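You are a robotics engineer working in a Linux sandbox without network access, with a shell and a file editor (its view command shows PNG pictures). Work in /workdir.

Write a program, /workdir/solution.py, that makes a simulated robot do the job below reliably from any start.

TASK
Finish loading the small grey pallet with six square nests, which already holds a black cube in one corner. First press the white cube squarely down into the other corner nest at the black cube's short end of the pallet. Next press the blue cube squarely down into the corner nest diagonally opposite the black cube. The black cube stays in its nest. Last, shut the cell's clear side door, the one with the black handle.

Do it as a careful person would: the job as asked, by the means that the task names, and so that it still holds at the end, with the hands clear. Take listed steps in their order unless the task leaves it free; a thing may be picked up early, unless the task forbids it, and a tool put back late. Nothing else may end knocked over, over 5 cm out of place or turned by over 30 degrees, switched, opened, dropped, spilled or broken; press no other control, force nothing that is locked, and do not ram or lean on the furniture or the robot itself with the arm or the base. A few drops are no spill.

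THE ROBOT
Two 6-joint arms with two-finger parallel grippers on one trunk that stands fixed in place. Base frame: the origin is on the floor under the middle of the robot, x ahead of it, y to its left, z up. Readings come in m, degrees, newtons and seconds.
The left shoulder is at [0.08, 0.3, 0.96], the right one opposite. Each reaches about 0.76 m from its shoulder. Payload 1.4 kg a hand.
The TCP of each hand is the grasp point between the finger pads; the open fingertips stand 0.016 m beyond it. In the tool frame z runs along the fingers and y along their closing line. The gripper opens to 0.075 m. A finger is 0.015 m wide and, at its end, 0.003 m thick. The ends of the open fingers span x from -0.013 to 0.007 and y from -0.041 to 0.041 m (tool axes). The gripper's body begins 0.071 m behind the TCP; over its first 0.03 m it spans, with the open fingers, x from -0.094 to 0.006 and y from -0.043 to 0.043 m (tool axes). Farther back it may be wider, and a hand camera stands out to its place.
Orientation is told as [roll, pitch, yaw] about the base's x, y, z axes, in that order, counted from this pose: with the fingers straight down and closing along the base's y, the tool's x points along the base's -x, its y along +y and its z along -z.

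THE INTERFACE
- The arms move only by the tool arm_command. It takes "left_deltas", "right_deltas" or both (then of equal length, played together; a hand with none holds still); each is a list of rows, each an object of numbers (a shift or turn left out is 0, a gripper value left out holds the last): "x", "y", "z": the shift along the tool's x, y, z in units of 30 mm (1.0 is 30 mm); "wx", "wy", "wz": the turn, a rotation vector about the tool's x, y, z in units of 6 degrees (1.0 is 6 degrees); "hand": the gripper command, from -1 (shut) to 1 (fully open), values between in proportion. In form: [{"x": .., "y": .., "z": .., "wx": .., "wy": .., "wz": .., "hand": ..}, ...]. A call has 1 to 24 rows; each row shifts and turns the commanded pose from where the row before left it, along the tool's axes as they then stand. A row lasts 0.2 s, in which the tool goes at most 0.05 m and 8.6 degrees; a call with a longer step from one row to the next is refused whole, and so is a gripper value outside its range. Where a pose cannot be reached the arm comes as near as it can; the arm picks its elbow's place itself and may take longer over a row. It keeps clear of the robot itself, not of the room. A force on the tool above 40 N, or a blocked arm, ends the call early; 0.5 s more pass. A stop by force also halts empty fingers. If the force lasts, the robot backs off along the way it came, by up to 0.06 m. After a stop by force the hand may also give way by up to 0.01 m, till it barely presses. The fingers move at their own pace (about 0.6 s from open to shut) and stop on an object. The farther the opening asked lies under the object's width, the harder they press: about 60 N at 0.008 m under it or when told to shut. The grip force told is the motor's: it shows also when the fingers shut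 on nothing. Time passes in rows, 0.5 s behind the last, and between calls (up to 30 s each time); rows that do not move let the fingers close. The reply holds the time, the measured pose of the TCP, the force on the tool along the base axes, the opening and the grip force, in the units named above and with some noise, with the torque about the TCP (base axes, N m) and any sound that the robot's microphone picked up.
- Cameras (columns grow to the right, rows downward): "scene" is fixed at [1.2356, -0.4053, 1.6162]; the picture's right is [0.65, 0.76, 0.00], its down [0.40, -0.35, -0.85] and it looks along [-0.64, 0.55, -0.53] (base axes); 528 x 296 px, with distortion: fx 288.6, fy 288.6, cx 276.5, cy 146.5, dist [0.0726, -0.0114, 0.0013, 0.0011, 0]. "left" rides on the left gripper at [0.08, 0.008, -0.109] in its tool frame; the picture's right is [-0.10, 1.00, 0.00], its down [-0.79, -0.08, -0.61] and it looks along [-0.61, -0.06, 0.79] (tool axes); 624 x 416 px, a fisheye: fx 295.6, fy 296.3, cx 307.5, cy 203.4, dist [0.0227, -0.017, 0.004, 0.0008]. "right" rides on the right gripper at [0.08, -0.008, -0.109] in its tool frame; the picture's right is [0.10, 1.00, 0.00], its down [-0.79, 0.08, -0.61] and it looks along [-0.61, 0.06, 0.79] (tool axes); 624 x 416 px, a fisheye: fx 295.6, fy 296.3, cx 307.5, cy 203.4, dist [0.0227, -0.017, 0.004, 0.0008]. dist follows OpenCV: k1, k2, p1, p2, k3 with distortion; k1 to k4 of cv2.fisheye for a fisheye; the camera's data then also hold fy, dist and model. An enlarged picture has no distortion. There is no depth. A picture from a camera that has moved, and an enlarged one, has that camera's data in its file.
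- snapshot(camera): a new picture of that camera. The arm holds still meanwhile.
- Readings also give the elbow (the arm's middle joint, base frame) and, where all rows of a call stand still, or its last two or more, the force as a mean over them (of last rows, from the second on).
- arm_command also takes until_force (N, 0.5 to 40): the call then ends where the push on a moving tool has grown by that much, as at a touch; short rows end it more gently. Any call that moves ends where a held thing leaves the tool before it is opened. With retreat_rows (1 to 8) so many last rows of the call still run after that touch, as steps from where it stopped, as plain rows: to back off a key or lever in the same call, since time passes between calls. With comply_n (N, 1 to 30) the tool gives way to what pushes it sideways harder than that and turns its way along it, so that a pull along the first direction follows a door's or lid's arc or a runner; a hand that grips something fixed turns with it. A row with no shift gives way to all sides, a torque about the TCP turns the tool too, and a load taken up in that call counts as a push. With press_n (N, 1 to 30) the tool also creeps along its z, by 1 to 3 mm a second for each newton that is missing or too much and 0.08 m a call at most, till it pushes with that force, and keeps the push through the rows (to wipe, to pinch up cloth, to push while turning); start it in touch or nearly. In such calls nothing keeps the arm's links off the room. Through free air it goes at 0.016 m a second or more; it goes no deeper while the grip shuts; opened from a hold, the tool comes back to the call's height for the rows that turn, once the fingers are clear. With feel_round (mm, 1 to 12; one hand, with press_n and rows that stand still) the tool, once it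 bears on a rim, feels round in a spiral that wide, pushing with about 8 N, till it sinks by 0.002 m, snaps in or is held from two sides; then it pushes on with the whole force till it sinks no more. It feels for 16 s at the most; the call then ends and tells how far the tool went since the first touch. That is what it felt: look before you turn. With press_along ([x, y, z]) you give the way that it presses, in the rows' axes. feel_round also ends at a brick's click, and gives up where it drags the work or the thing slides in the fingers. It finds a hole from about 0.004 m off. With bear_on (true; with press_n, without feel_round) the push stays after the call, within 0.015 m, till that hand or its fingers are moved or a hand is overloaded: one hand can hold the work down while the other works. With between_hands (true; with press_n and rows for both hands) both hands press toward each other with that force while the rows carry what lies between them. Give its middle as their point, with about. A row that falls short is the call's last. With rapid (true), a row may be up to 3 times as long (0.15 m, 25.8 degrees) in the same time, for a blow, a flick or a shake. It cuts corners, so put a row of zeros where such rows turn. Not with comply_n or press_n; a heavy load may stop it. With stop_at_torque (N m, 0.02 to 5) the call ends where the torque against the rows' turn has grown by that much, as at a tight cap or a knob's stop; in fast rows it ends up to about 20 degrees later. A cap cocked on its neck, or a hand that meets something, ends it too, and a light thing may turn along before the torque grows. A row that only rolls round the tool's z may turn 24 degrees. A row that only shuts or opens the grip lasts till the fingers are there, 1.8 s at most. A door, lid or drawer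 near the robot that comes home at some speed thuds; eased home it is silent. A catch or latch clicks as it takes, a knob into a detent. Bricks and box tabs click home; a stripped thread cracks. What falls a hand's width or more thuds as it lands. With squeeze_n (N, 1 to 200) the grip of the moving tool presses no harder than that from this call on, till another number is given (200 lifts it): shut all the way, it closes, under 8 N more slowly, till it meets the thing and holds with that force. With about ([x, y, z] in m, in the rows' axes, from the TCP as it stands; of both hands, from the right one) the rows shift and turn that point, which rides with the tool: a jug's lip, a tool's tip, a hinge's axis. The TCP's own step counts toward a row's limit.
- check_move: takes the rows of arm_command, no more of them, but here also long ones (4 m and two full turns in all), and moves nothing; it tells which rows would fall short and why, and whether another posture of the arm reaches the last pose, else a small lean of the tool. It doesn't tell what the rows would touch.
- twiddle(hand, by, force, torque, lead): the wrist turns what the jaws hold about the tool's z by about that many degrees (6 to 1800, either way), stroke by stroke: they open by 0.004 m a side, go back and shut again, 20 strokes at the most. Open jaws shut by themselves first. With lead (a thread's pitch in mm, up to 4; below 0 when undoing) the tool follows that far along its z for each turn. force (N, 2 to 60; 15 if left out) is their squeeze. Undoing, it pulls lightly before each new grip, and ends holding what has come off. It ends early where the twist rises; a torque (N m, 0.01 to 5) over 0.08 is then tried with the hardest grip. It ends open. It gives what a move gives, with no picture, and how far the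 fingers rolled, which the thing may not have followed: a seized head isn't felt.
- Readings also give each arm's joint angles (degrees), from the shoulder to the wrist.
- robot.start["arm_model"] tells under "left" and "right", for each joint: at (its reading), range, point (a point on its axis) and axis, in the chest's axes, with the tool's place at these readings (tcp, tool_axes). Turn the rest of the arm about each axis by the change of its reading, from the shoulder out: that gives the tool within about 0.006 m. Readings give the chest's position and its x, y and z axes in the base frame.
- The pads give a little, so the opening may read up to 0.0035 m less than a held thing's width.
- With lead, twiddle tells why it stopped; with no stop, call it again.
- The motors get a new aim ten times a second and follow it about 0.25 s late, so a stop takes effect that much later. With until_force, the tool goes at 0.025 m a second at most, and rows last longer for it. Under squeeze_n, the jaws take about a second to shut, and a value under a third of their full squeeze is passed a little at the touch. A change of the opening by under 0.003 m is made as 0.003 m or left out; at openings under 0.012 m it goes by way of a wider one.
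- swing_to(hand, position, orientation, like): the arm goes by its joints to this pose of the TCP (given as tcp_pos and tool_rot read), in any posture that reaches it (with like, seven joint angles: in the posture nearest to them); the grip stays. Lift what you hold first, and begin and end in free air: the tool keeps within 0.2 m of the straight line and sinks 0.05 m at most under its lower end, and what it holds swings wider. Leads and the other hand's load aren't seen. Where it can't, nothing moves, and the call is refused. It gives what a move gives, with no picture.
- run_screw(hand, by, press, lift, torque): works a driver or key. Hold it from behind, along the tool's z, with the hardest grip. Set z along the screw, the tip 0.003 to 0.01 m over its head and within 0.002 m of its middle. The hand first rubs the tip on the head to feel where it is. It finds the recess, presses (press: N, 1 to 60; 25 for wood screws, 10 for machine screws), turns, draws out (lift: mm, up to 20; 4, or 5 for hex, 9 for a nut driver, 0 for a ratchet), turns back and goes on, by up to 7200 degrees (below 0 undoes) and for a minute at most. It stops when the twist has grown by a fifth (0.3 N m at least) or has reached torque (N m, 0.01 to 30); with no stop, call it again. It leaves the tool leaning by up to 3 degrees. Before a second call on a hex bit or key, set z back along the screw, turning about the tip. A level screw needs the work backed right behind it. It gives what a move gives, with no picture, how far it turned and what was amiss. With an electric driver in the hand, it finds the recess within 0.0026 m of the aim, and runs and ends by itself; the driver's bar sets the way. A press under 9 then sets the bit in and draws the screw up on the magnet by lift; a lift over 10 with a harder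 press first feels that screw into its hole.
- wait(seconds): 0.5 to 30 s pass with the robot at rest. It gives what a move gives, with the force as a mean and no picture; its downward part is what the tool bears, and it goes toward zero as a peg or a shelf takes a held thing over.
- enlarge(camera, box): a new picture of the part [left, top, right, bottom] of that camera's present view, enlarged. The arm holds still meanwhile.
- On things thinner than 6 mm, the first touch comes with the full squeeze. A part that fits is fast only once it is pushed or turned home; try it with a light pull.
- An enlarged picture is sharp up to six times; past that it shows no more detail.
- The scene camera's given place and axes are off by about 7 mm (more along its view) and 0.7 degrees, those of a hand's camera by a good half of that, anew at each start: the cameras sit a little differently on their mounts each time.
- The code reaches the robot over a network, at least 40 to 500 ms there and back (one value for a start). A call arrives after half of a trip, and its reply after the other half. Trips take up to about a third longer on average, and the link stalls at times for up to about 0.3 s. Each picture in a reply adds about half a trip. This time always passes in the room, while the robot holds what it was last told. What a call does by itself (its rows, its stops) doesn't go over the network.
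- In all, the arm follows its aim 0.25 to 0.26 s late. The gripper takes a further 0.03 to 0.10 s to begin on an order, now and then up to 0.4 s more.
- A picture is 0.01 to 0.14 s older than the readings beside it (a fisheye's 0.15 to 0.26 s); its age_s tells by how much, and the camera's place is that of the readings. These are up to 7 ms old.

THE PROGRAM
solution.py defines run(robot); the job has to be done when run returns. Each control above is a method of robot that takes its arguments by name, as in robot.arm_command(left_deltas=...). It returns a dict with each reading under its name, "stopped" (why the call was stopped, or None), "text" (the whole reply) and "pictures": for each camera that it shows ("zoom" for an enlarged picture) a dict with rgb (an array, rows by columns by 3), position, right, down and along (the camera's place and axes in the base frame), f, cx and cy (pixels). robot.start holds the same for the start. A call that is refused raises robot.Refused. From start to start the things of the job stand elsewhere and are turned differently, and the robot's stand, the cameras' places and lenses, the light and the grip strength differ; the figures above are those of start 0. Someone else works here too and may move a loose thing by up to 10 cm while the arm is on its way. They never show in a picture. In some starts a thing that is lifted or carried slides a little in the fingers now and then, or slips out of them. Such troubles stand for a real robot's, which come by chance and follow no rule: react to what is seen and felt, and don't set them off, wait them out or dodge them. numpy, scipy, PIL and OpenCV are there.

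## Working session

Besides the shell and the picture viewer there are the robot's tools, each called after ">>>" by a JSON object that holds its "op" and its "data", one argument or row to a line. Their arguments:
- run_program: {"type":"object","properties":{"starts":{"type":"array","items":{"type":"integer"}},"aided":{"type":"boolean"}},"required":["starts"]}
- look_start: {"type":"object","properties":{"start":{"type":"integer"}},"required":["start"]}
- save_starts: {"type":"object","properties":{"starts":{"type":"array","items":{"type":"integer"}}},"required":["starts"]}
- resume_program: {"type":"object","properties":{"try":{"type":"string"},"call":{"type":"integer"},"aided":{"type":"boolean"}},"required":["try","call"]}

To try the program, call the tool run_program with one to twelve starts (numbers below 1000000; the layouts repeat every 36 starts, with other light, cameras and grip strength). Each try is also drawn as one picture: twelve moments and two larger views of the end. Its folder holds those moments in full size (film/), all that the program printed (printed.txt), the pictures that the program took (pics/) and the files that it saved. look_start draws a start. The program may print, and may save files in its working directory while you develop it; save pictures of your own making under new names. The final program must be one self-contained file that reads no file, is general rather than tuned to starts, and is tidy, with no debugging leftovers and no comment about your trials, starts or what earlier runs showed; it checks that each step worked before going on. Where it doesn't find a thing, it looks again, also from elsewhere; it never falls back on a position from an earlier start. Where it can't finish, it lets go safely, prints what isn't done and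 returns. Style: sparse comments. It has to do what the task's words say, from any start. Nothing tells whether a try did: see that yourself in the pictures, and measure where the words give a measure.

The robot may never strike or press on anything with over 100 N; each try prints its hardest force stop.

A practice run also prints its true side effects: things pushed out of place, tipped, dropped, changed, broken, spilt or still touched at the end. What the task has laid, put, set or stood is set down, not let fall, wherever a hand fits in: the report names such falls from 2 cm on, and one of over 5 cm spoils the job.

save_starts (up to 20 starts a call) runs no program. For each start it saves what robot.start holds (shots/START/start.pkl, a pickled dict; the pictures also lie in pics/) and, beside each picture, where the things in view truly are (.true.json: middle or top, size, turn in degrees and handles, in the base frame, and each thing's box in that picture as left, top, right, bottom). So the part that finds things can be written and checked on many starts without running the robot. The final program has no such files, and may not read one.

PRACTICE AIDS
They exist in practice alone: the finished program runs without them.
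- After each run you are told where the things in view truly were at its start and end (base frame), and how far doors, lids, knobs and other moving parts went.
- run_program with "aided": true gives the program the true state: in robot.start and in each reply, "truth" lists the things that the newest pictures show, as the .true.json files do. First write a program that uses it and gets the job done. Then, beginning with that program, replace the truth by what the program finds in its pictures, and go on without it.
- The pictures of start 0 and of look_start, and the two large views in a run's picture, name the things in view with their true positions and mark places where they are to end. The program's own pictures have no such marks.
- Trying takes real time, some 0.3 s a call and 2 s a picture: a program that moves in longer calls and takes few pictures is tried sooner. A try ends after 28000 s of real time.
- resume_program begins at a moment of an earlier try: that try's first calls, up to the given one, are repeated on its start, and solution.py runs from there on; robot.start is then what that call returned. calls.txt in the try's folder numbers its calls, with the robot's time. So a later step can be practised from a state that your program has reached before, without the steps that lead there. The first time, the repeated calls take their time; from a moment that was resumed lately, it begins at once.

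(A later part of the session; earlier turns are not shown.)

```bash
cd /workdir && cat src/x_task.py
```

```text
# ---------------------------------------------------------------- the job

class Job:
    def __init__(self, robot):
        self.robot, self.world = robot, World(robot)
        self.right, self.left = Arm(robot, 'right'), Arm(robot, 'left')
        self.checked = self.shut = False

    def due(self):
        return [cube for cube in self.world.cubes.values() if cube.name not in self.world.seated]

    def move(self, arm, goal):
        boxes = self.world.boxes([arm.load.cube] if arm.load else [])
        arm.go(route(arm, goal, boxes), 0.015 if arm.load else 0.025)

    def unfold(self):
        """Raises both hands, first drawing them in from whatever may stand ahead."""
        for arm in (self.left, self.right):
            if not (arm.calibrate(self.robot.start['pictures'][arm.side]) or arm.calibrate(arm.picture())):
                print('The %s fingers are hard to see; the camera is taken to sit as told.' % arm.side)
            arm.go([Pose(arm.base + [0.21, 0, -0.03], hand_axes(0, 5)), arm.rest], 0.025)

    def park(self, arm):
        if arm.pose.apart(arm.rest)[0] > 0.03:
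            self.move(arm, arm.rest)

    def survey(self, wanted):
        """Looks from one place after another till the pallet, the cell and the wanted cubes are found."""
        world, arm = self.world, self.right
        self.park(self.left)
        for short, height, veer, lean in LOOKOUTS:
            if world.pallet.pose is None and not world.spot_pallet():
                way = rot(EZ, 3 * veer)[:2, 0] * 0.55
            else:
                way = (world.pallet.pose.p - arm.base)[:2]
            place = rot(EZ, heading(way)) @ [min(np.linalg.norm(way) - short, 0.46), 0, height]
            self.move(arm, arm.raised(Pose(arm.base + place, hand_axes(heading(way) + veer, lean)), 0))
            arm.open_to(OPEN)
            view, locked = world.look(arm)
            if not locked:
                world.spot_pallet()
            elif world.take_stock(view) and all(cube.pose is not None for cube in wanted):
                return
        raise Trouble('not all things can be found')

    def view_door(self):
        """Looks with the left hand, which learns its place from the pallet and finds the door."""
        world, arm = self.world, self.left
        self.park(self.right)
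        for lookout in door_lookouts(world, arm):
            self.move(arm, lookout)
            arm.open_to(OPEN)
            view, locked = world.look(arm)
            if locked and world.find_door(view):
                return
        raise Trouble('the door cannot be found')

    def reach_for(self, cube, plan):
        """Brings the fingers to their place at the cube. False if it turns out to stand otherwise than planned."""
        world, arm, planned, seated = self.world, plan.arm, cube.pose, cube.name in self.world.seated
        self.park(self.left if arm is self.right else self.right)
        arm.open_to(plan.opening)
        self.move(arm, stand_off(arm, cube.pose @ plan.grasp, plan.opening, world.boxes([cube])))
        sinks = 0
        for attempt in range(15):
            world.measure(arm, cube, closely=attempt == 1)
            grasp, boxes = cube.pose @ plan.grasp, world.boxes([cube])
            distance, angle = cube.pose.apart(planned)
            if (distance > 0.02 or angle > 12 or seated != (cube.name in world.seated)
                    or ease(arm, grasp, plan.opening, boxes, leeway=0.002) < 0):
                return False
            room = clearances(arm, arm.needs(grasp), plan.opening, boxes + cube.boxes() * bool(plan.grip)).min()
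            miss = arm.pose.p - grasp.p
            note('take miss', mm(miss), 'room', mm(room), deg(arm.pose.R @ grasp.R.T), 'trim', arm.trim.round(2), 'e', arm.q[2].round())  #dev
            allowed = 0.0045 if sinks else np.clip(0.5 * room, 0.001, 0.0025) + 0.0002 * attempt
            if not attempt or np.linalg.norm(miss[:2]) > allowed or (sinks == 3 and miss[2] > 0.002):
                arm.land(grasp.shifted(0.017 * EZ), gain=0.5 if attempt else 0.8)
                sinks = 0
            elif miss[2] > 0.002:
                arm.sink(miss[2])
                sinks += 1
            else:
                return True
        raise Trouble('the hand does not get to the %s cube' % cube.name)

    def rake(self, cube, plan):
        """Slides the cube nearer with a shut finger laid over its far edge."""
        arm, slide = plan.arm, plan.target.p - cube.pose.p
        if not self.reach_for(cube, plan):
            return
        start, hand = cube.pose, cube.pose @ plan.grasp
        arm.go([hand.shifted(share * slide) for share in np.linspace(0.1, 1, 7)], 0.004, 3 * unit(slide) - 5 * EZ)
        cube.pose = start.shifted(slide)
        arm.go([arm.raised(arm.pose, 0.025), arm.raised(arm.pose, 0.04, 0.02)], 0.01)
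        self.world.measure(arm, cube, closely=False)
        note('raked', mm(cube.pose.p - start.p - slide), wrap(cube.pose.yaw - start.yaw, 90))  #dev
        if cube.pose.apart(start)[0] < 0.4 * np.linalg.norm(slide):
            raise Trouble('the %s cube does not slide' % cube.name)

    def take(self, cube, plan):
        arm = plan.arm
        if not self.reach_for(cube, plan):
            return False
        arm.grip(0)
        note('width', mm(arm.width))  #dev
        arm.load = Load(cube, arm)
        self.world.seated.discard(cube.name)
        self.checked = False
        arm.check_load()
        if arm.width > CUBE + 0.002:
            raise Trouble('the %s cube sits askew in the fingers' % cube.name)
        return True

    def release(self, arm, opening):
        arm.bear(np.zeros(3))
        arm.load = None
        arm.grip(opening)
        arm.go([arm.raised(arm.pose, 0.02), arm.raised(arm.pose, 0.04, 0.02)], 0.01)

    def set_down(self, arm, place):
        """Stands the held cube on the bench."""
        load = arm.load
        self.move(arm, arm.raised(place @ load.grip, 0.015))
        self.world.look(arm)
        arm.check_load()
        arm.land(arm.raised(place @ load.grip, 0.007))
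        arm.sink(arm.pose.p[2] - (place @ load.grip).p[2] + 0.003)
        load.cube.pose = place
        self.release(arm, arm.width + 0.02)

    def insert(self, arm, plan):
        """Lowers the held cube into its nest and presses it home."""
        world, cube = self.world, arm.load.cube
        facing = world.seat(cube).inverse() @ plan.target

        def hand_at_seat():
            return world.seat(cube) @ facing @ arm.load.grip

        def miss(closely=False):
            """Where the cube's lower corners stand from their places, along the nest's axes."""
            if not (world.measure_load(arm, closely) or world.measure_load(arm)):
                raise Trouble('the pallet is not seen from above the nest')
            corners = (world.seat(cube) @ facing).inverse()(cube.pose(CUBE_FOOT)) - CUBE_FOOT
            note('miss', mm(corners.mean(axis=0)), mm(np.abs(corners[:, :2]).max()), 'grip', mm(arm.load.grip.p), 'F', arm.force, 'trim', arm.trim.round(2), 'drift', mm(drift), 'e', arm.q[2].round())  #dev
            return corners

        def within(corners, aside, height=1.0):
            return np.abs(corners[:, :2]).max() < aside and corners[:, 2].mean() < height

        world.measure_load(arm, closely=True)
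        landings, drift = 0, np.zeros(3)
        for attempt in range(22):
            if ease(arm, hand_at_seat(), SET_FREE, world.boxes([cube, world.pallet]), leeway=0.003) < 0:
                raise Trouble('the %s cube cannot be seated as it is held' % cube.name)
            if not attempt or np.linalg.norm((hand_at_seat().p - arm.pose.p)[:2]) > 0.03:
                self.move(arm, arm.raised(hand_at_seat(), 0.028))
                miss(closely=True)
                landings = 0
                continue
            hover = (world.seat(cube) @ facing).R @ (0.0115 * EZ - drift)
            arm.land(hand_at_seat().shifted(hover), gain=0.5 if landings else 0.8)
            corners = above = miss()
            landings += 1
            if not within(above + drift, 0.0008 + 0.00005 * landings):
                continue
            for _ in range(3):
                arm.sink(max(corners[:, 2].mean() - 0.002, 0))
                corners = miss()
                if within(corners, 0.004, 0.0045) or not within(corners, 0.0013):
                    break
            if within(corners, 0.004, 0.0045) and self.draw_pallet(arm):
                corners = miss()
            if within(corners, 0.004, 0.0045):
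                arm.sink(max(corners[:, 2].mean(), 0) + 0.001)
                return self.press(arm)
            drift = (drift + np.clip((corners - above).mean(axis=0), -0.002, 0.002) * LEVEL) / 2
        raise Trouble('the %s cube does not go into its nest' % cube.name)

    def press(self, arm):
        """Presses the held cube down on its nest's floor, lets go of it and sees whether it is home."""
        cube = arm.load.cube
        for force in (4, 8):
            arm.bear(-force * EZ)
        note('press', arm.force)  #dev
        cube.pose = self.world.seat(cube)
        self.release(arm, SET_FREE)
        self.world.measure(arm, cube, closely=True)

    def draw_pallet(self, arm):
        """Slides the pallet a little nearer, by the cube held in it, if the next nest is hard to reach."""
        world = self.world
        due = [cube for cube in self.due() if cube is not arm.load.cube]
        goal = plan_draw(world, arm, due[0]) if due else None
        if goal is None:
            return False
        target = goal @ world.pallet.pose.inverse() @ arm.load.cube.pose
        slack = 4 * np.sign(round(wrap(goal.yaw - world.pallet.pose.yaw)))
        note('draw', mm(goal.p - world.pallet.pose.p), wrap(goal.yaw - world.pallet.pose.yaw))  #dev
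        arm.go([target @ flat((0, 0, 0), slack) @ arm.load.grip, target @ arm.load.grip], 0.003)
        world.put_pallet(goal)
        arm.load.follow(arm)
        world.follow_pallet(arm.view_of(arm.picture()))
        return True

    def bring_nest_in_reach(self, cube):
        world, arm = self.world, self.right
        for handle in world.pallet_set()[:0:-1]:
            boxes = world.boxes([handle])
            plan = best_of(takings(placings(arm, handle.pose, boxes), handle.pose, boxes, (0,)))
            if plan and not self.take(handle, plan):
                return
            if plan:
                drawn = self.draw_pallet(arm)
                self.press(arm)
                if drawn:
                    return
        raise Trouble('the nest for the %s cube is out of reach' % cube.name)

    def load(self, cube):
        """Takes the next step toward seating the cube."""
        world = self.world
        if cube.pose is None:
            return self.survey([cube])
        options = placings(self.right, world.seat(cube), world.boxes([cube, world.pallet]))
        if not options:
            return self.bring_nest_in_reach(cube)
        loose = not world.on_pallet(cube)
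        plan = direct = best_of(takings(options, cube.pose, world.boxes([cube]), SKEWS if loose else (0,)))
        if loose and (plan is None or plan.merit < options[0].merit + 1.1):
            plan = best_of([plan, plan_rake(world, self.right, cube, options)])
        if plan is None or plan.merit < min(options[0].merit, 1.5):
            plan = best_of([plan, plan_fetch(world, [self.right, self.left], cube, options)])
        note('== plan', cube.name, round(float(options[0].merit), 1), 'direct' if plan is direct else 'fetch' if plan.grip else 'rake', plan and (plan.arm.side, round(float(plan.merit), 1), round(np.degrees(np.arccos(-plan.grasp.R[2, 2]))), plan.grip and (round(plan.grip([0, 0, .0158])[0] * 1e3), round(wrap(heading(plan.grasp.R[:, 1]), 90)), round(plan.opening * 1e3))))  #dev
        if plan is None:
            raise Trouble('there is no way to take the %s cube' % cube.name)
        if plan is direct:
            if self.take(cube, plan):
                self.insert(plan.arm, plan)
        elif plan.grip is None:
            self.rake(cube, plan)
        elif plan.arm is self.left and world.door is None:
            self.view_door()
        elif self.take(cube, plan):
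            self.set_down(plan.arm, plan.target)
            world.measure(plan.arm, cube, closely=False)

    def shut_door(self):
        """Eases the door home with the left hand's shut fingers, and looks whether it stays shut."""
        world, arm = self.world, self.left
        self.view_door()
        push, start, inward = plan_push(world, arm), world.door.angle, world.cell.pose.R[:, 0]

        def at(angle, gap=0.0):
            return Door(world.cell, angle).pose @ push.shifted(-gap * EX)

        arm.grip(0)
        self.move(arm, at(start, 0.05))
        arm.go([at(start, 0.01)] + [at(angle) for angle in np.arange(start, 3, -4)], 0.008)
        for angle in np.arange(min(start, 2), -5, -0.5):
            arm.go([at(angle)], 0.004)
            behind = (at(angle).p - arm.pose.p) @ inward
            note('push', angle, mm(behind), arm.force)  #dev
            if behind > (0.006 if arm.clicked else 0.016):
                break
        arm.go([arm.pose.shifted(-0.06 * inward)], 0.01)
        world.door = Door(world.cell, 0)
        self.view_door()
        if world.door.angle > 1.5 or behind < 0.006:
            raise Trouble('the door is not shut')
        self.shut = True

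    def recover(self):
        """Lifts the hands, sets down what they hold and forgets where the loose cubes were."""
        world = self.world
        for arm in (self.right, self.left):
            if arm.load and not arm.holds():
                arm.load = None
            if arm.pose.p[2] < TABLE + 0.045:
                arm.go([arm.raised(arm.pose, 0.018)], 0.008)
            arm.regain_aim()
            if arm.load:
                if not world.look(arm)[1]:
                    world.spot_pallet()
                self.set_down(arm, resting_place(world, arm))
        for name, cube in world.cubes.items():
            if name not in world.seated:
                cube.pose = None

    def step(self):
        if self.due():
            self.load(self.due()[0])
        elif not self.checked:
            self.survey(list(self.world.cubes.values()))
            self.checked = True
        else:
            self.shut_door()

    def work(self):
        setbacks, upset = 0, False
        self.unfold()
        for _ in range(50):
            try:
                if upset:
                    self.recover()
                    upset = False
                self.step()
            except (Trouble, self.robot.Refused) as trouble:
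                print('Setback:', trouble)
                note('TROUBLE', trouble)  #dev
                setbacks, upset = setbacks + 1, True
            if self.shut or setbacks > 7:
                return

    def finish(self):
        """Leaves the hands empty and clear."""
        for arm in (self.right, self.left):
            try:
                if arm.load:
                    arm.load.follow(arm)
                    arm.sink(arm.load.cube.pose.p[2] - TABLE - CUBE / 2)
                    self.release(arm, arm.width + 0.012)
                self.park(arm)
            except (Trouble, self.robot.Refused) as trouble:
                print('The %s arm stays where it is: %s' % (arm.side, trouble))

    def undone(self):
        cubes = ['the %s cube is not seen in its nest' % cube.name for cube in self.due()]
        return cubes + ['the door is not shut'] * (not self.shut)


def run(robot):
    job = Job(robot)
    try:
        job.work()
    except (Trouble, robot.Refused) as trouble:
        print('Setback:', trouble)
    job.finish()
    print('Not done: ' + '; '.join(job.undone()) if job.undone() else 'Done.')
```

```bash
cd /workdir && cat src/a_geometry.py src/b_vision.py
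```

```text
"""Load the white and the blue cube into the pallet, then shut the guard door.

The things are found by fitting their edges to the pictures. Each picture of the pallet also tells
where the hand truly is, so all fine moves are made relative to what the hand's camera sees.
"""
import collections
import functools
import itertools

import cv2
import numpy as np
from scipy.ndimage import gaussian_filter1d
from scipy.spatial.transform import Rotation

EX, EY, EZ = np.eye(3)
TABLE = 0.88
CUBE, BEVEL, BORE = 0.025, 0.001, 0.0035
PALLET = np.array([0.130, 0.088, 0.012])
NEST, NEST_PITCH, NEST_FLOOR = 0.0274, 0.042, 0.005
OPEN = 0.075


def unit(v):
    v = np.asarray(v, float)
    return v / (np.linalg.norm(v, axis=-1, keepdims=True) + 1e-12)


def turn(rotvec):
    return Rotation.from_rotvec(rotvec).as_matrix()


def rot(axis, degrees):
    (x, y, z), angle = axis, np.radians(degrees)
    K = np.array([[0, -z, y], [z, 0, -x], [-y, x, 0]])
    return np.eye(3) + np.sin(angle) * K + (1 - np.cos(angle)) * K @ K


def rotvec(R):
    return Rotation.from_matrix(R).as_rotvec()


def wrap(angle, period=360):
    return (angle + period / 2) % period - period / 2


def heading(v):
    return np.degrees(np.arctan2(v[1], v[0]))


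class Pose:
    def __init__(self, p=(0, 0, 0), R=None):
        self.p = np.array(p, float)
        self.R = np.eye(3) if R is None else R

    def __matmul__(self, other):
        return Pose(self(other.p), self.R @ other.R)

    def __call__(self, points):
        return np.asarray(points) @ self.R.T + self.p

    def inverse(self):
        return Pose(-self.R.T @ self.p, self.R.T)

    def shifted(self, by):
        return Pose(self.p + by, self.R)

    def turned(self, R, about):
        return Pose(about + R @ (self.p - about), R @ self.R)

    def apart(self, other):
        """Distance in m and angle in degrees."""
        return np.linalg.norm(self.p - other.p), np.degrees(np.linalg.norm(rotvec(self.R.T @ other.R)))

    @property
    def yaw(self):
        return heading(self.R[:, 0])


def flat(p, yaw):
    return Pose(p, rot(EZ, yaw))


def hand_axes(azimuth, lean, roll=0):
    """Fingers leaning away from the vertical toward the azimuth, closing level."""
    return rot(EZ, azimuth) @ rot(EY, -lean) @ np.diag([-1.0, 1.0, -1.0]) @ rot(EZ, roll)


class Box:
    def __init__(self, frame, low, high):
        low, high = np.array(low, float), np.array(high, float)
        self.to_local = (frame @ Pose((low + high) / 2)).inverse()
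        self.half = (high - low) / 2

    def distance(self, points):
        d = np.abs(self.to_local(points)) - self.half
        return np.linalg.norm(np.maximum(d, 0), axis=-1) + np.minimum(d.max(axis=-1), 0)

    def hides(self, eye, points, grow=0.0):
        start = self.to_local(eye)
        way = self.to_local(points) - start + 1e-12
        a, b = (-self.half - grow - start) / way, (self.half + grow - start) / way
        enter, leave = np.minimum(a, b).max(axis=-1), np.maximum(a, b).min(axis=-1)
        return (enter < leave) & (enter < 1) & (leave > 0)


# ---------------------------------------------------------------- pictures and edge fitting

def camera_pose(picture):
    axes = np.array([picture['right'], picture['down'], picture['along']], float).T
    return Pose(picture['position'], Rotation.from_matrix(axes).as_matrix())


class View:
    """A picture and the pose of its camera."""

    def __init__(self, picture):
        self.data, self.pose = picture, camera_pose(picture)
        self.rgb = picture['rgb'].astype(np.float32)
        self.grey = self.rgb.mean(axis=2)
        self.level = float(np.percentile(self.grey, 80)) + 1
        self.grey /= self.level
        self.white = np.median((self.rgb / (self.grey[..., None] + 1e-3))[self.grey > 0.6][::7], axis=0)
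        grain = self.grey - cv2.GaussianBlur(self.grey, (0, 0), 1.5)
        self.faint = 0.003 + 0.6 * float(np.median(np.abs(grain)))
        self.hidden = np.zeros(self.grey.shape, np.uint8)
        self.fields = {}

    def project(self, points):
        c = self.data
        x, y, z = np.moveaxis((np.asarray(points) - self.pose.p) @ self.pose.R, -1, 0)
        k = c.get('dist')
        if c.get('model') == 'fisheye':
            r = np.hypot(x, y) + 1e-12
            t = np.arctan2(r, z)
            t2 = t * t
            s = t * (1 + t2 * (k[0] + t2 * (k[1] + t2 * (k[2] + t2 * k[3])))) / r
            a, b = x * s, y * s
        else:
            z = np.maximum(z, 1e-4)
            a, b = x / z, y / z
            if k is not None:
                r2 = np.minimum(a * a + b * b, 2.5)
                s = 1 + r2 * (k[0] + r2 * (k[1] + r2 * k[4]))
                a, b = (a * s + 2 * k[2] * a * b + k[3] * (r2 + 2 * a * a),
                        b * s + 2 * k[3] * a * b + k[2] * (r2 + 2 * b * b))
        return np.stack([c['f'] * a + c['cx'], c.get('fy', c['f']) * b + c['cy']], axis=-1)

    def jacobian(self, points):
        uv = self.project(points)
        return np.stack([(self.project(points + 1e-5 * e) - uv) / 1e-5 for e in np.eye(3)], axis=-1)

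    def scale(self, point):
        """Pixels per metre at this point."""
        return np.linalg.svd(self.jacobian(np.asarray(point)))[1].mean()

    def shows(self, uv, border=3):
        h, w = self.grey.shape
        inside = (uv[..., 0] > border) & (uv[..., 0] < w - 1 - border)
        inside &= (uv[..., 1] > border) & (uv[..., 1] < h - 1 - border)
        return inside & (nearest(self.hidden, uv) == 0)

    def field(self, blur):
        if blur not in self.fields:
            self.fields[blur] = edge_field(self.grey, self.faint, blur)
        return self.fields[blur]

    def colour(self, points):
        uv = self.project(points)
        uv = uv[self.shows(uv, 1)]
        return np.median(nearest(self.rgb, uv), axis=0) if len(uv) else None


def nearest(image, uv):
    h, w = image.shape[:2]
    return image[np.clip(uv[..., 1] + 0.5, 0, h - 1).astype(int), np.clip(uv[..., 0] + 0.5, 0, w - 1).astype(int)]


def sample(image, uv):
    grid = np.clip(uv, -1e4, 1e4).reshape(len(uv), -1, 2).astype(np.float32)
    values = cv2.remap(image, grid, None, cv2.INTER_LINEAR, borderMode=cv2.BORDER_REPLICATE)
    return values.reshape(uv.shape[:-1] + image.shape[2:])


def edge_field(grey, faint, blur):
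    """Edge directions, with sign (channels 0, 1) and without (2, 3), all but freed of contrast."""
    smooth = cv2.GaussianBlur(grey, (0, 0), max(0.8, 0.7 * blur))
    gx, gy = cv2.Sobel(smooth, cv2.CV_32F, 1, 0) / 8, cv2.Sobel(smooth, cv2.CV_32F, 0, 1) / 8
    size = np.hypot(gx, gy) + 1e-9
    c, s = gx / size, gy / size
    sharp = size - cv2.morphologyEx(size, cv2.MORPH_OPEN, np.ones((2 * int(2.5 + blur) + 1,) * 2, np.uint8))
    weight = sharp ** 2 / (sharp ** 2 + (2.2 * faint / max(1.0, 0.7 * blur)) ** 2)
    field = np.dstack([c, s, c * c - s * s, 2 * c * s]) * weight[..., None]
    return cv2.GaussianBlur(field.astype(np.float32), (0, 0), 0.7 * blur)


class Edges:
    """Points on edges, their directions and, where it is known, the way to the brighter side."""

    def __init__(self):
        self.point, self.along, self.bright = np.zeros((3, 0, 3))

    def add(self, point, along, bright=(0, 0, 0)):
        self.point = np.vstack([self.point, point])
        self.along = np.vstack([self.along, np.broadcast_to(along, point.shape)])
        self.bright = np.vstack([self.bright, np.broadcast_to(bright, point.shape)])

    def line(self, a, b, count, bright=(0, 0, 0)):
        a, b = np.asarray(a, float), np.asarray(b, float)
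        self.add(a + (np.arange(count)[:, None] + 0.5) / count * (b - a), unit(b - a), bright)

    def placed(self, pose, keep=slice(None)):
        out = Edges()
        out.add(pose(self.point[keep]), self.along[keep] @ pose.R.T, self.bright[keep] @ pose.R.T)
        return out

    def in_picture(self, view):
        """Pixels, normals (toward the brighter side) and whether that side is known."""
        J = view.jacobian(self.point)
        tangent = unit(np.einsum('nij,nj->ni', J, self.along))
        normal = tangent[:, ::-1] * [1, -1]
        side = np.einsum('ni,nij,nj->n', normal, J, self.bright)
        return view.project(self.point), normal * np.where(side < 0, -1, 1)[:, None], side != 0


def unhidden(view, points, others, border=3):
    keep = view.shows(view.project(points), border)
    for other in others:
        for box in other.screens():
            keep &= ~box.hides(view.pose.p, points, other.halo)
    return keep


def seen_edges(view, thing, others=()):
    edges = thing.edges(thing.pose.inverse()(view.pose.p)).placed(thing.pose)
    return edges.placed(Pose(), unhidden(view, edges.point, [t for t in others if t is not thing]))


def agreement(view, uv, normal, signed, blur):
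    """How well edges at uv[..., point, :] match the picture, from -1 to 1."""
    f = nearest(view.field(blur), uv)
    c, s = normal[..., 0], normal[..., 1]
    match = np.where(signed, f[..., 0] * c + f[..., 1] * s, f[..., 2] * (c * c - s * s) + f[..., 3] * 2 * c * s)
    return (match * view.shows(uv, 1)).mean(axis=-1)


def find_edges(view, uv, normal, signed, reach, length):
    """Offset along each normal of the likeliest edge, and its strength."""
    steps = np.arange(-np.ceil(reach) - 4, np.ceil(reach) + 4.1, 0.5)
    tangent = normal[:, ::-1] * [1, -1]
    grid = (uv[:, None, None] + steps[:, None, None] * normal[:, None, None]
            + np.linspace(-length, length, 7)[:, None] * tangent[:, None, None])
    slope = 2 * gaussian_filter1d(sample(view.grey, grid).mean(axis=2), 2.0, axis=1, order=1)
    slope = np.where(signed[:, None], slope, np.abs(slope))
    peak = (slope >= np.roll(slope, 1, 1)) & (slope > np.roll(slope, -1, 1)) & (np.abs(steps) <= reach)
    peak &= slope - np.maximum(np.minimum(np.roll(slope, 7, 1), np.roll(slope, -7, 1)), 0) > view.faint
    merit = np.where(peak, np.sqrt(np.abs(slope)) * np.exp(-(steps / reach) ** 2), 0)
    rows, i = np.arange(len(uv)), np.clip(merit.argmax(axis=1), 1, len(steps) - 2)
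    before, top, after = slope[rows, i - 1], slope[rows, i], slope[rows, i + 1]
    fine = 0.25 * (before - after) / np.minimum(before - 2 * top + after, -1e-9)
    return steps[i] + np.clip(fine, -0.25, 0.25), np.where(merit.max(axis=1) > 0, top, 0)


class Freedom:
    """Lets the pose of a thing or a view shift (m) and turn (degrees) by about so much in a fit."""

    def __init__(self, owner, shift, spin, about=None, axes=None):
        self.owner, self.start = owner, owner.pose
        self.sigma = np.concatenate([np.broadcast_to(shift, 3), np.radians(np.broadcast_to(spin, 3))])
        self.about = owner.pose.p if about is None else about
        self.axes = np.eye(3) if axes is None else axes
        self.x = np.zeros(6)

    def step(self, dx):
        self.x += dx
        d = self.x * self.sigma
        self.owner.pose = self.start.turned(turn(self.axes @ d[3:]), self.about).shifted(self.axes @ d[:3])

    def effect(self, points, pull):
        centre = self.about + self.axes @ (self.x * self.sigma)[:3]
        return np.hstack([pull @ self.axes, np.cross(points - centre, pull) @ self.axes]) * self.sigma


def solve(view, things, freedoms, local, target, normal, weight, noise):
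    """Moves the free poses so that the things' edge points fall on their targets."""
    index = np.concatenate([np.full(len(p), i) for i, p in enumerate(local)])
    for _ in range(4):
        points = np.vstack([t.pose(p) for t, p in zip(things, local)])
        miss = np.einsum('ni,ni->n', target - view.project(points), normal)
        pull = np.einsum('ni,nij->nj', normal, view.jacobian(points))
        A = np.hstack([f.effect(points, pull) * (-1 if f.owner is view else (index == things.index(f.owner))[:, None])
                       for f in freedoms])
        w = weight / (1 + (miss / noise) ** 2) ** 2 / (2 * noise) ** 2
        x = np.concatenate([f.x for f in freedoms])
        dx = np.linalg.solve(A.T @ (A * w[:, None]) + np.eye(len(x)), A.T @ (w * miss) - x)
        for i, f in enumerate(freedoms):
            f.step(dx[6 * i:6 * i + 6])


def fit(view, things, freedoms, reach, others=()):
    """Fits the free poses to the picture; returns for each thing the share of its edges that were found."""
    others = list(things) + list(others)
    scale = view.scale(things[0].pose.p)
    length, close = np.clip(0.0012 * scale, 1.5, 6), np.clip(0.0003 * scale, 0.8, 2.0)
    reaches = np.geomspace(max(reach, 2 * close), 2 * close, 4)
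    for reach in list(reaches) + [None]:
        edges = [seen_edges(view, t, others) for t in things]
        if sum(len(e.point) for e in edges) < 12:
            return [0.0] * len(things)
        uv, normal, signed = (np.concatenate(a) for a in zip(*(e.in_picture(view) for e in edges)))
        offset, strength = find_edges(view, uv, normal, signed, reach or 2 * close, length)
        if reach:
            local = [t.pose.inverse()(e.point) for t, e in zip(things, edges)]
            solve(view, things, freedoms, local, uv + offset[:, None] * normal, normal,
                  strength / (strength + 3 * view.faint), 0.45 * reach)
    found = np.split((strength > 0) & (np.abs(offset) < close), np.cumsum([len(e.point) for e in edges])[:-1])
    return [f.sum() / max(len(f), t.enough) for f, t in zip(found, things)]


def snap_to(view, things, freedom, span, blur, spins=(0,), scales=(1,), others=()):
    """Slides the things' outline over the picture and moves the free pose to the best match."""
    edges = [seen_edges(view, t, list(things) + list(others)) for t in things]
    if sum(len(e.point) for e in edges) < 12:
        return 0.0
    uv, normal, signed = (np.concatenate(a) for a in zip(*(e.in_picture(view) for e in edges)))
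    steps = np.arange(-(span // blur), span // blur + 1) * blur
    shifts = np.stack(np.meshgrid(steps, steps), axis=-1).reshape(-1, 1, 2)
    middle, some, best = uv.mean(axis=0), slice(None, None, 1 + len(uv) // 120), (-2, uv, normal)
    for spin, scale in itertools.product(spins, scales):
        R = rot(EZ, spin)[:2, :2]
        outline, turned = middle + scale * (uv - middle) @ R.T, normal @ R.T
        score = agreement(view, outline[some] + shifts, turned[some], signed[some], blur)
        if score.max() > best[0]:
            best = score.max(), outline + shifts[score.argmax()], turned
    local = [t.pose.inverse()(e.point) for t, e in zip(things, edges)]
    for noise in (200, 4):
        solve(view, things, [freedom], local, best[1], best[2], np.full(len(uv), noise ** 2 / 3), noise)
    return best[0]


def search_plane(view, outline, middle, radius, yaws, grain, count):
    """The best poses for a level outline within the radius round a point; the outline has its own height."""
    steps = np.arange(-radius, radius + grain / 2, grain)
    x, y = np.meshgrid(middle[0] + steps, middle[1] + steps)
    level = np.dstack([x, y, np.full(x.shape, middle[2] + outline.point[0, 2])])
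    uv, pixels = view.project(level), grain * view.scale(middle)
    smooth = cv2.GaussianBlur(view.grey, (0, 0), np.clip(0.4 * pixels, 0.3, 3))
    field = edge_field(sample(smooth, uv), view.faint * min(1.0, pixels), 1.3) * view.shows(uv)[..., None]
    half = int(np.linalg.norm(outline.point[:, :2], axis=1).max() / grain) + 1
    signed, scores = np.any(outline.bright != 0, axis=1), []
    for yaw in yaws:
        edges = outline.placed(flat((0, 0, 0), yaw))
        c, s = np.where(signed[:, None], edges.bright, np.cross(EZ, edges.along)).T[:2]
        column, row = np.round(edges.point[:, :2] / grain).astype(int).T + half
        score = np.zeros(x.shape, np.float32)
        for k, weight in enumerate([c * signed, s * signed, (c * c - s * s) * ~signed, 2 * c * s * ~signed]):
            if weight.any():
                kernel = np.zeros((2 * half + 1,) * 2, np.float32)
                np.add.at(kernel, (row, column), weight / len(weight))
                score += cv2.filter2D(field[..., k].astype(np.float32), -1, kernel, borderType=cv2.BORDER_CONSTANT)
        scores.append(score)
    best, which, poses = np.max(scores, axis=0), np.argmax(scores, axis=0), []
    for _ in range(count):
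        at = np.unravel_index(best.argmax(), best.shape)
        poses.append(flat((x[at], y[at], middle[2]), yaws[which[at]]))
        best[np.hypot(x - x[at], y - y[at]) < 0.012] = -1
    return poses
```

```bash
cd /workdir && cat src/c_things.py src/d_arm.py
```

```text
# ---------------------------------------------------------------- the things

CUBE_SKIN = np.array([p for p in itertools.product((-0.5, 0, 0.5), repeat=3) if any(p)]) * CUBE
CUBE_FOOT = np.array(list(itertools.product((-0.5, 0.5), (-0.5, 0.5), [-0.5]))) * CUBE


class Cube:
    enough, halo, bore_points = 30, 0.001, 10
    faces = [side * axis for axis in np.eye(3) for side in (1, -1)]

    def __init__(self, name, pose=None):
        self.name, self.pose = name, pose

    def boxes(self):
        return [Box(self.pose, [-CUBE / 2] * 3, [CUBE / 2] * 3)]

    screens = boxes

    def top(self):
        out = Edges()
        for n in (EX, -EX, EY, -EY):
            middle, way = (n + EZ) * CUBE / 2, np.cross(EZ, n) * 0.011
            out.line(middle - way, middle + way, 7, -n * (self.name == 'white'))
        self.add_bore(out, EZ)
        return out

    def add_bore(self, edges, n):
        angle, a = np.linspace(0, 2 * np.pi, self.bore_points, endpoint=False)[:, None], np.roll(n, 1)
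        radial = np.cos(angle) * a + np.sin(angle) * np.cross(n, a)
        edges.add(n * CUBE / 2 + BORE * radial, np.cross(n, radial), radial)

    def has_colour(self, view, others):
        """Whether the faces turned to the camera look like this cube's."""
        eye, spots = self.pose.inverse()(view.pose.p), []
        for n in (n for n in self.faces if unit(eye - n * CUBE / 2) @ n > 0.2):
            a = np.roll(n, 1)
            spots += [n * CUBE / 2 + i * a + j * np.cross(n, a) for i in (-0.007, 0.007) for j in (-0.007, 0.007)]
        spots = self.pose(np.array(spots))
        colour = view.colour(spots[unhidden(view, spots, [t for t in others if t is not self])])
        if colour is None:
            return False
        red, green, blue = colour / view.white
        note('    colour', self.name, np.round([red, green, blue], 2))  #dev
        if blue > 1.6 * red + 0.02 and blue > 1.15 * green:
            return self.name == 'blue'
        return {'white': green > 0.4, 'black': green < 0.52, 'blue': False}[self.name]

    def edges(self, eye):
        out, dark = Edges(), self.name != 'white'
        facing = [unit(eye - n * CUBE / 2) @ n for n in self.faces]
        for (n, fn), (m, fm) in itertools.combinations(zip(self.faces, facing), 2):
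            if n @ m != 0 or max(fn, fm) < 0.05:
                continue
            way, middle = np.cross(n, m), (n + m) * (CUBE / 2 - BEVEL)
            across = np.cross(way, unit(eye - middle))
            outward = unit(n + m) if min(fn, fm) > 0 else unit(across) * np.sign(across @ (n + m))
            if min(fn, fm) <= 0 or abs(self.pose.R[2] @ (n - m)) > 0.6:
                middle = middle + BEVEL * outward
                out.line(middle - 0.0105 * way, middle + 0.0105 * way, int(8.5 * np.linalg.norm(across)),
                         outward * (dark and min(fn, fm) <= 0))
        return self.bores(eye, out)

    def bores(self, eye, out):
        for n in self.faces:
            if unit(eye - n * CUBE / 2) @ n > 0.3:
                self.add_bore(out, n)
        return out


class Bores(Cube):
    """Only the holes in a cube's faces, which nothing behind the cube can mimic."""
    enough, bore_points = 12, 18

    def edges(self, eye):
        return self.bores(eye, Edges())


class Pallet:
    enough, halo = 80, -0.0005
    nests = [np.array([a * NEST_PITCH, b * NEST_PITCH, 0]) for a in (-1, 0, 1) for b in (-0.5, 0.5)]

    def __init__(self, pose=None):
        self.pose = pose

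    def boxes(self):
        return [Box(self.pose, PALLET * [-0.5, -0.5, 0], PALLET * [0.5, 0.5, 1])]

    screens = boxes

    @classmethod
    def rims(cls, count):
        out = Edges()
        for nest, n in itertools.product(cls.nests, (EX, -EX, EY, -EY)):
            middle, way = nest + n * NEST / 2 + PALLET * EZ, np.cross(EZ, n) * 0.011
            out.line(middle - way, middle + way, count, n)
        return out

    def edges(self, eye):
        out = self.rims(5)
        for n in (EX, -EX, EY, -EY):
            way = np.cross(EZ, n) * (PALLET / 2 - 0.006)
            foot, count = n * PALLET / 2, int(np.linalg.norm(way) / 0.0035)
            facing = unit(eye - foot) @ n
            if abs(facing - 0.06) > 0.06:
                out.line(foot + PALLET * EZ - way, foot + PALLET * EZ + way, count, -n * (facing > 0))
            if facing > 0.12:
                out.line(foot - way, foot + way, count // 2, n)
        return out

    def seat(self, corner):
        """The pose of a cube that is home in a corner nest, given by its two signs."""
        return self.pose @ Pose([corner[0] * NEST_PITCH, corner[1] * NEST_PITCH / 2, NEST_FLOOR + CUBE / 2])


class Cell:
    """The bench and its guard, from the foot of the door post: x along the front, y into the cell."""
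    enough, halo = 50, 0.002
    LEFT, FRONT, SEAM, POST = -0.0247, -0.271, 0.0278, (-0.015, 0.015, 0.030)

    def __init__(self, pose=None):
        self.pose = pose

    def screens(self):
        return [Box(self.pose, (self.POST[0], 0, 0), (*self.POST[1:], 0.9))]

    def boxes(self):
        return self.screens() + [Box(self.pose, (self.LEFT, self.FRONT, -0.8), (1, 0.8, 0)),
                                 Box(self.pose, (0.07, 0.055, 0), (1, 0.8, 0.35)),
                                 Box(self.pose, (-0.02, -0.04, 0.26), (0.05, 0.03, 0.38))]

    def margin(self, point):
        """How far a point lies within the bench's edges."""
        x, y, _ = self.pose.inverse()(point)
        return min(x - self.LEFT, y - self.FRONT)

    @classmethod
    def outline(cls):
        out = Edges()
        out.line((cls.LEFT, -0.24, 0), (cls.LEFT, -0.02, 0), 40)
        out.line((0.03, cls.SEAM, 0), (0.30, cls.SEAM, 0), 40)
        out.line((0.0, cls.FRONT, 0), (0.25, cls.FRONT, 0), 16)
        return out

    def edges(self, eye):
        out = self.outline()
        corners = np.array([(x, y, 0) for x in self.POST[:2] for y in (0, self.POST[2])])
        bearing = wrap(np.array([heading(c - eye) for c in corners]) - heading(-eye))
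        for corner in corners[[bearing.argmin(), bearing.argmax()]]:
            out.line(corner + 0.01 * EZ, corner + 0.22 * EZ, 25)
        return out


class Door:
    """The side door, from its hinge: it lies along -y and shuts toward +x."""
    enough, halo = 25, 0.002
    HINGE, WIDTH, BAR, BAR_RADIUS = (0, 0.770, 0), 0.735, np.array([-0.043, -0.692, 0.32]), 0.0065

    def __init__(self, cell, angle):
        self.cell, self.pose = cell, cell.pose @ flat(self.HINGE, -angle)

    @property
    def angle(self):
        return wrap(self.cell.pose.yaw - self.pose.yaw)

    def bar(self, count):
        return self.pose(self.BAR + np.linspace(-0.055, 0.055, count)[:, None] * EZ)

    def screens(self):
        return [Box(self.pose, (-0.007, -self.WIDTH, -0.03), (0.007, 0.02 - self.WIDTH, 0.8))]

    def boxes(self):
        return [Box(self.pose, (-0.007, -self.WIDTH, -0.03), (0.007, 0, 0.8)),
                Box(self.pose, self.BAR - [0.008, 0.008, 0.075], self.BAR + [0.04, 0.008, 0.075])]

    def edges(self, eye):
        out = Edges()
        bars = [(self.BAR - 0.052 * EZ, self.BAR + 0.052 * EZ, 18)]
        bars += [(self.BAR + [0.014, 0, z], self.BAR + [0.032, 0, z], 4) for z in (-0.065, 0.065)]
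        for (a, b, count), side in itertools.product(bars, (1, -1)):
            outward = side * unit(np.cross(b - a, eye - a))
            out.line(a + self.BAR_RADIUS * outward, b + self.BAR_RADIUS * outward, count, outward)
        return out


class Fingers:
    """The outline that the fingers show to the hand's camera."""
    enough, halo = 50, 0
    inner = np.array([(-0.0100, 0.014), (-0.0173, 0.006), (-0.0266, -0.008), (-0.0439, -0.034)])
    outer = np.array([(0.0023, 0.014), (0.0067, -0.0115), (0.0114, -0.022), (0.0217, -0.047)])
    face, tip = 0.0065, 0.0158
    # along the finger, its far edge, its thickness
    sections = np.array([(0.0165, -0.009, 0.0028), (0.006, -0.0178, 0.004), (-0.0115, -0.0295, 0.007),
                         (-0.025, -0.0385, 0.013), (-0.04, -0.049, 0.0195), (-0.054, -0.07, 0.025),
                         (-0.066, -0.095, 0.025)])

    def __init__(self, pose, width):
        self.pose, self.width = pose, width

    def screens(self):
        return []

    def edges(self, eye):
        out, half = Edges(), self.width / 2
        for side in (1, -1):
            inner = [(x, side * half, z) for x, z in self.inner]
            outer = [(self.face, side * (half + t), z) for t, z in self.outer]
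            for line, bright in ((inner, -side * EY), (outer, side * EY)):
                for a, b in zip(line, line[1:]):
                    out.line(a, b, int(np.linalg.norm(np.subtract(a, b)) / 0.003), bright)
            out.line([self.face, side * (half + 0.0007), self.tip], [self.face, side * (half + 0.0023), self.tip], 2, EZ)
        return out

    def mask(self, view):
        """Marks the fingers and the gripper's body as hidden."""
        parts = [[(x, side * (self.width / 2 + y), z) for z, back, t in pair for x in (back, 0.007) for y in (0, t)]
                 for pair in zip(self.sections, self.sections[1:]) for side in (1, -1)]
        parts += [list(itertools.product((-0.094, 0.007), (y, y + 0.02), (-0.060, -0.105)))
                  for y in np.arange(-0.05, 0.04, 0.02)]
        for part in parts:
            uv = np.clip(view.project(self.pose(np.array(part))), -9000, 9000)
            cv2.fillConvexPoly(view.hidden, cv2.convexHull(np.round(uv).astype(np.int32)), 1)
        grow = 2 * int(1.5 + 0.0004 * view.scale(self.pose.p)) + 1
        view.hidden = cv2.dilate(view.hidden, np.ones((grow, grow), np.uint8))


# ---------------------------------------------------------------- the arms

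class Trouble(Exception):
    """A step did not work."""


class Arm:
    """One arm. Its true pose is the read one with an error on each joint and a shift, learnt from pictures."""
    UPPER, FORE, WRIST, BEND = 0.264, np.hypot(0.245, 0.06), 0.074, np.degrees(np.arctan2(0.06, 0.245))
    TCP = np.array([0.0441, 0, 0.1663])
    LOW, HIGH = np.array([[-100, -80, 19, -85, -80, -112], [100, 110, 165, 85, 80, 112]])
    SAG, PLAY = np.array([[0, 0, -0.15, 0, 0, 0], [0.2, 0.85, 0.4, 0.25, 0.35, 0.25]])
    SWING, DOWN = np.array([[0.7, 0, 0, 0, 0.7, 0.7], [1, 1, 1, -1, 1, 1]])
    PITCH = np.array([False, True, True, True, False, False])
    STIFFNESS = np.array([1.8, 1.8, 1.8, 0.5, 0.2, 0.2])

    def __init__(self, robot, side):
        self.robot, self.side = robot, side
        self.take_reading(robot.start)
        self.base = np.array(robot.start['chest position']) + [0.06, 0.3 if side == 'left' else -0.3, 0]
        self.rest = Pose(self.base + [0.23, 0.05 * np.sign(self.base[1]), 0.07], hand_axes(0, 25))
        self.aim, self.trim, self.load = self.read, np.zeros(6), None
        self.error, self.learnt_at, self.aim_lost, self.clicked = np.zeros(9), None, False, False
        self.doubt = np.diag([0.6, 1.5, 2, 4, 2, 2.5, 0.01, 0.01, 0.01]) ** 2
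        self.eye = self.mount = self.read.inverse() @ camera_pose(robot.start['pictures'][side])

    def take_reading(self, reply):
        R = Rotation.from_euler('xyz', reply[self.side + '_tool_rot'], degrees=True).as_matrix()
        self.read = Pose(reply[self.side + '_tcp_pos'], R @ hand_axes(0, 0))
        self.width, self.posture = reply[self.side + '_gripper_width'], reply[self.side + '_joint angles']
        self.force = np.array(reply[self.side + '_wrist_force'])  #dev

    @property
    def q(self):
        return self.angles(self.read)

    @property
    def pose(self):
        return self.true(self.q)

    def links(self, q):
        """Shoulder, elbow and the two wrist joints."""
        pitch = np.radians([90, q[1], q[1] + q[2] - self.BEND, q[1] + q[2] + q[3]])
        ways = np.stack([np.sin(pitch), np.zeros(4), np.cos(pitch)], axis=1) @ rot(EZ, q[0]).T
        return self.base + np.cumsum(ways * np.array([0.02, self.UPPER, self.FORE, self.WRIST])[:, None], axis=0)

    def tool(self, q):
        R = rot(EZ, q[0]) @ rot(EY, q[1] + q[2] + q[3]) @ rot(EX, -q[4]) @ rot(EZ, q[5])
        return Pose(self.links(q)[3] + R @ self.TCP, R)

    def angles(self, tool):
        """The inverse of tool; where the arm is too short, the elbow is straight."""
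        wrist = tool.p - tool.R @ self.TCP - self.base
        out = unit(wrist * [1, 1, 0])
        side, z = np.array([-out[1], out[0], 0]), tool.R[:, 2]
        ahead = unit(z - side * (z @ side))
        a, b = (wrist - self.WRIST * ahead) @ out - 0.02, wrist[2] - self.WRIST * ahead[2]
        cosine = (a * a + b * b - self.UPPER ** 2 - self.FORE ** 2) / (2 * self.UPPER * self.FORE)
        elbow = np.arccos(min(1.0, max(-1.0, cosine)))
        shoulder = np.arctan2(a, b) - np.arctan2(self.FORE * np.sin(elbow), self.UPPER + self.FORE * np.cos(elbow))
        elbow += np.radians(self.BEND)
        x = ahead[2] * out - (ahead @ out) * EZ
        return wrap(np.degrees([np.arctan2(out[1], out[0]), shoulder, elbow,
                                np.arctan2(ahead @ out, ahead[2]) - shoulder - elbow,
                                np.arcsin(z @ side), np.arctan2(-x @ tool.R[:, 1], x @ tool.R[:, 0])]))

    def true(self, q):
        return self.tool(q + self.error[:6]).shifted(self.error[6:])

    def joints(self, pose):
        """The readings at a true pose, or None if it is out of reach."""
        true = self.angles(pose.shifted(-self.error[6:]))
        q = true - self.error[:6]
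        return q if np.all((q > self.LOW) & (q < self.HIGH)) and true[2] > self.LOW[2] else None

    def needs(self, pose):
        q = self.joints(pose)
        if q is None:
            raise Trouble('a place is out of reach')
        return q

    def spare_reach(self, q):
        return (self.UPPER + self.FORE) * (1 - np.cos(np.radians(q[2] + min(self.error[2], 0) - self.BEND) / 2))

    def raised(self, pose, rise, back=0.0):
        """The pose lifted and drawn in toward the shoulder, by more than asked where reach demands it."""
        inward = unit((self.base - pose.p) * [1, 1, 0])
        for more in np.arange(0, 0.15, 0.002):
            lifted = pose.shifted(rise * EZ + (back + more) * inward)
            q = self.joints(lifted)
            if q is not None and self.spare_reach(q) > 0.003:
                return lifted
        return pose.shifted(rise * EZ)

    def levers(self, q):
        """How the TCP shifts and turns for a degree of each joint."""
        now, nudged = self.true(q), [self.true(q + 0.01 * e) for e in np.eye(6)]
        return np.array([np.concatenate([t.p - now.p, rotvec(t.R @ now.R.T)]) for t in nudged]).T / 0.01

    def forecast(self):
        """How the error acts on the pose, and how uncertain it has become since it was last seen."""
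        way = 0.3 if self.learnt_at is None else np.linalg.norm(self.read.p - self.learnt_at)
        drift = np.array([0.05 + 0.6 * way] * 6 + [0.001 + 0.008 * way] * 3)
        return np.hstack([self.levers(self.q), np.eye(6, 3)]), self.doubt + np.diag(drift ** 2)

    def spread(self):
        """The likely error of the pose in m and degrees."""
        H, doubt = self.forecast()
        sigma = np.sqrt(np.diag(H @ doubt @ H.T))
        return min(sigma[:3].max() + 0.001, 0.012), min(np.degrees(sigma[3:].max()) + 0.3, 4)

    def learn(self, true):
        H, doubt = self.forecast()
        gain = doubt @ H.T @ np.linalg.inv(H @ doubt @ H.T + 1e-9 * np.eye(6))
        for _ in range(4):
            self.error = self.error + gain @ np.concatenate([true.p - self.pose.p, rotvec(true.R @ self.pose.R.T)])
        self.doubt, self.learnt_at = doubt - gain @ H @ doubt, self.read.p

    def send(self, aims, opening=None):
        rows = []
        for aim in aims:
            step = self.aim.inverse() @ aim
            values = np.concatenate([step.p / 0.03, np.degrees(rotvec(step.R)) / 6])
            rows.append(dict(zip(('x', 'y', 'z', 'wx', 'wy', 'wz'), map(float, values))))
            self.aim = aim
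        if opening is not None:
            rows[0]['hand'] = float(np.clip(2 * opening / OPEN - 1, -1, 1))
        for i in range(0, len(rows), 24):
            reply = self.robot.arm_command(**{self.side + '_deltas': rows[i:i + 24]})
            self.take_reading(reply)
            LOG.append((self.side, self.angles(self.aim), self.q, reply, i + 24 >= len(rows)))  #dev
            self.clicked |= 'click' in reply['text']
            if reply['stopped']:
                self.aim, self.aim_lost = self.read, True
                raise Trouble('the %s arm was stopped: %s' % (self.side, reply['stopped']))

    def regain_aim(self):
        """After a stop the commanded pose is known only roughly; this sets it anew."""
        if self.aim_lost:
            self.aim = self.read
            angles = Rotation.from_matrix(self.aim.R @ hand_axes(0, 0).T).as_euler('xyz', degrees=True)
            self.take_reading(self.robot.swing_to(hand=self.side, position=self.aim.p.tolist(),
                                                  orientation=angles.tolist(), like=list(self.posture)))
            self.aim_lost = False

    def drive(self, stops, pace):
        """Moves the aim through these joint angles, by at most pace metres a row, pausing at each."""
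        aims, start = [], self.angles(self.aim)
        for q in np.maximum(stops, np.where(np.arange(6) == 2, self.BEND + 2, -180)):
            distance, angle = self.tool(start).apart(self.tool(q))
            count = int(max(distance / pace, max(angle, *np.abs(q - start) / 2) / min(5, 300 * pace))) + 1
            aims += aims[-1:] + [self.tool(start + (q - start) * (i + 1) / count) for i in range(count)]
            start = q
        self.send(aims + aims[-1:] * 2)

    def go(self, poses, pace=0.02, force=np.zeros(3)):
        """Goes through the poses, aiming past each by what the joints' friction swallows."""
        stops, last = [], self.q
        for q in map(self.needs, poses):
            stops.append(q + self.SAG + np.clip(q - last, -self.PLAY, self.PLAY) + self.lead(force))
            last = q
        self.drive(stops, pace)

    def land(self, pose, gain=0.5):
        """Comes down on the pose from the same side each time, so that the joints' play repeats."""
        q, top = self.needs(pose), self.needs(self.raised(pose, 0.011))
        lead = self.PLAY * self.DOWN
        above, beside = top + self.SAG + self.trim + lead, top + self.SAG + self.trim - lead
        up = [np.where(self.PITCH, beside, self.angles(self.aim))] * bool(self.pose.p[2] < pose.p[2] + 0.008)
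        self.drive(up + [beside - self.SWING, np.where(self.PITCH, beside, above), above + q - top], 0.008)
        if np.abs(q - self.q).max() < 3:
            self.trim += gain * (q - self.q)
            self.trim /= max(1.0, np.abs(self.trim).max() / 1.5)

    def sink(self, depth):
        """Goes on down from a landing without reversing a joint."""
        step = self.needs(self.pose.shifted(-depth * EZ)) - self.q
        self.drive([self.angles(self.aim) + step * self.PITCH], 0.003)

    def lead(self, force):
        """How far past its place each joint must aim to give this force."""
        return np.degrees(force @ self.levers(self.q)[:3]) / self.STIFFNESS

    def bear(self, force):
        """Loads the joints where they stand, so that the fingers push on what they touch with this force."""
        lead = self.lead(force)
        self.drive([self.q + self.SAG + lead + np.clip(lead, -0.6 * self.PLAY, 0.6 * self.PLAY)], 0.006)

    def grip(self, opening):
        self.send([self.aim], opening)

    def open_to(self, opening):
        if abs(self.width - opening) > 0.003:
            self.grip(opening)

    def holds(self):
        return 0.019 < self.width < 0.037

    def check_load(self):
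        if not self.holds():
            raise Trouble('the %s cube is not in the fingers' % self.load.cube.name)

    def view_of(self, picture):
        view = View(picture)
        view.pose = self.pose @ self.eye
        Fingers(self.pose, self.width).mask(view)
        return view

    def picture(self):
        picture = self.robot.snapshot(camera=self.side)['pictures'][self.side]
        self.read = camera_pose(picture) @ self.mount.inverse()
        return picture

    def close_up(self, view, point, radius):
        return self.view_of(enlarge(self.robot, self.side, view, point, radius))

    def calibrate(self, picture):
        """Finds where the camera truly sits on the hand, from the fingers' outline."""
        view, fingers, found = View(picture), Fingers(Pose(), self.width), []
        for ahead in np.arange(-0.02, 0.021, 0.004):
            view.pose = self.mount @ Pose(ahead * EZ)
            snap_to(view, [fingers], Freedom(view, 0.01 * LEVEL, 0, axes=self.mount.R), 36, 2)
            share = fit(view, [fingers], [Freedom(view, 0.004, 0.35)], 6)[0]
            found.append((share, view.pose))
        share, eye = max(found, key=lambda f: f[0])
        note('calibrate', self.side, share, mm((self.mount.inverse() @ eye).p), deg((self.mount.inverse() @ eye).R), np.round([f[0] for f in found], 1))  #dev
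        if share > 0.7:
            self.eye = eye
        return share > 0.7


def enlarge(robot, camera, view, point, radius):
    size = np.array(view.grey.shape[::-1])
    half = np.clip(radius * view.scale(point), size[1] / 10, size[1] / 2 - 1)
    middle = np.clip(view.project(point), half, size - 1 - half)
    box = [int(a) for a in (*(middle - half), *(middle + half))]
    return robot.enlarge(camera=camera, box=box)['pictures']['zoom']
```

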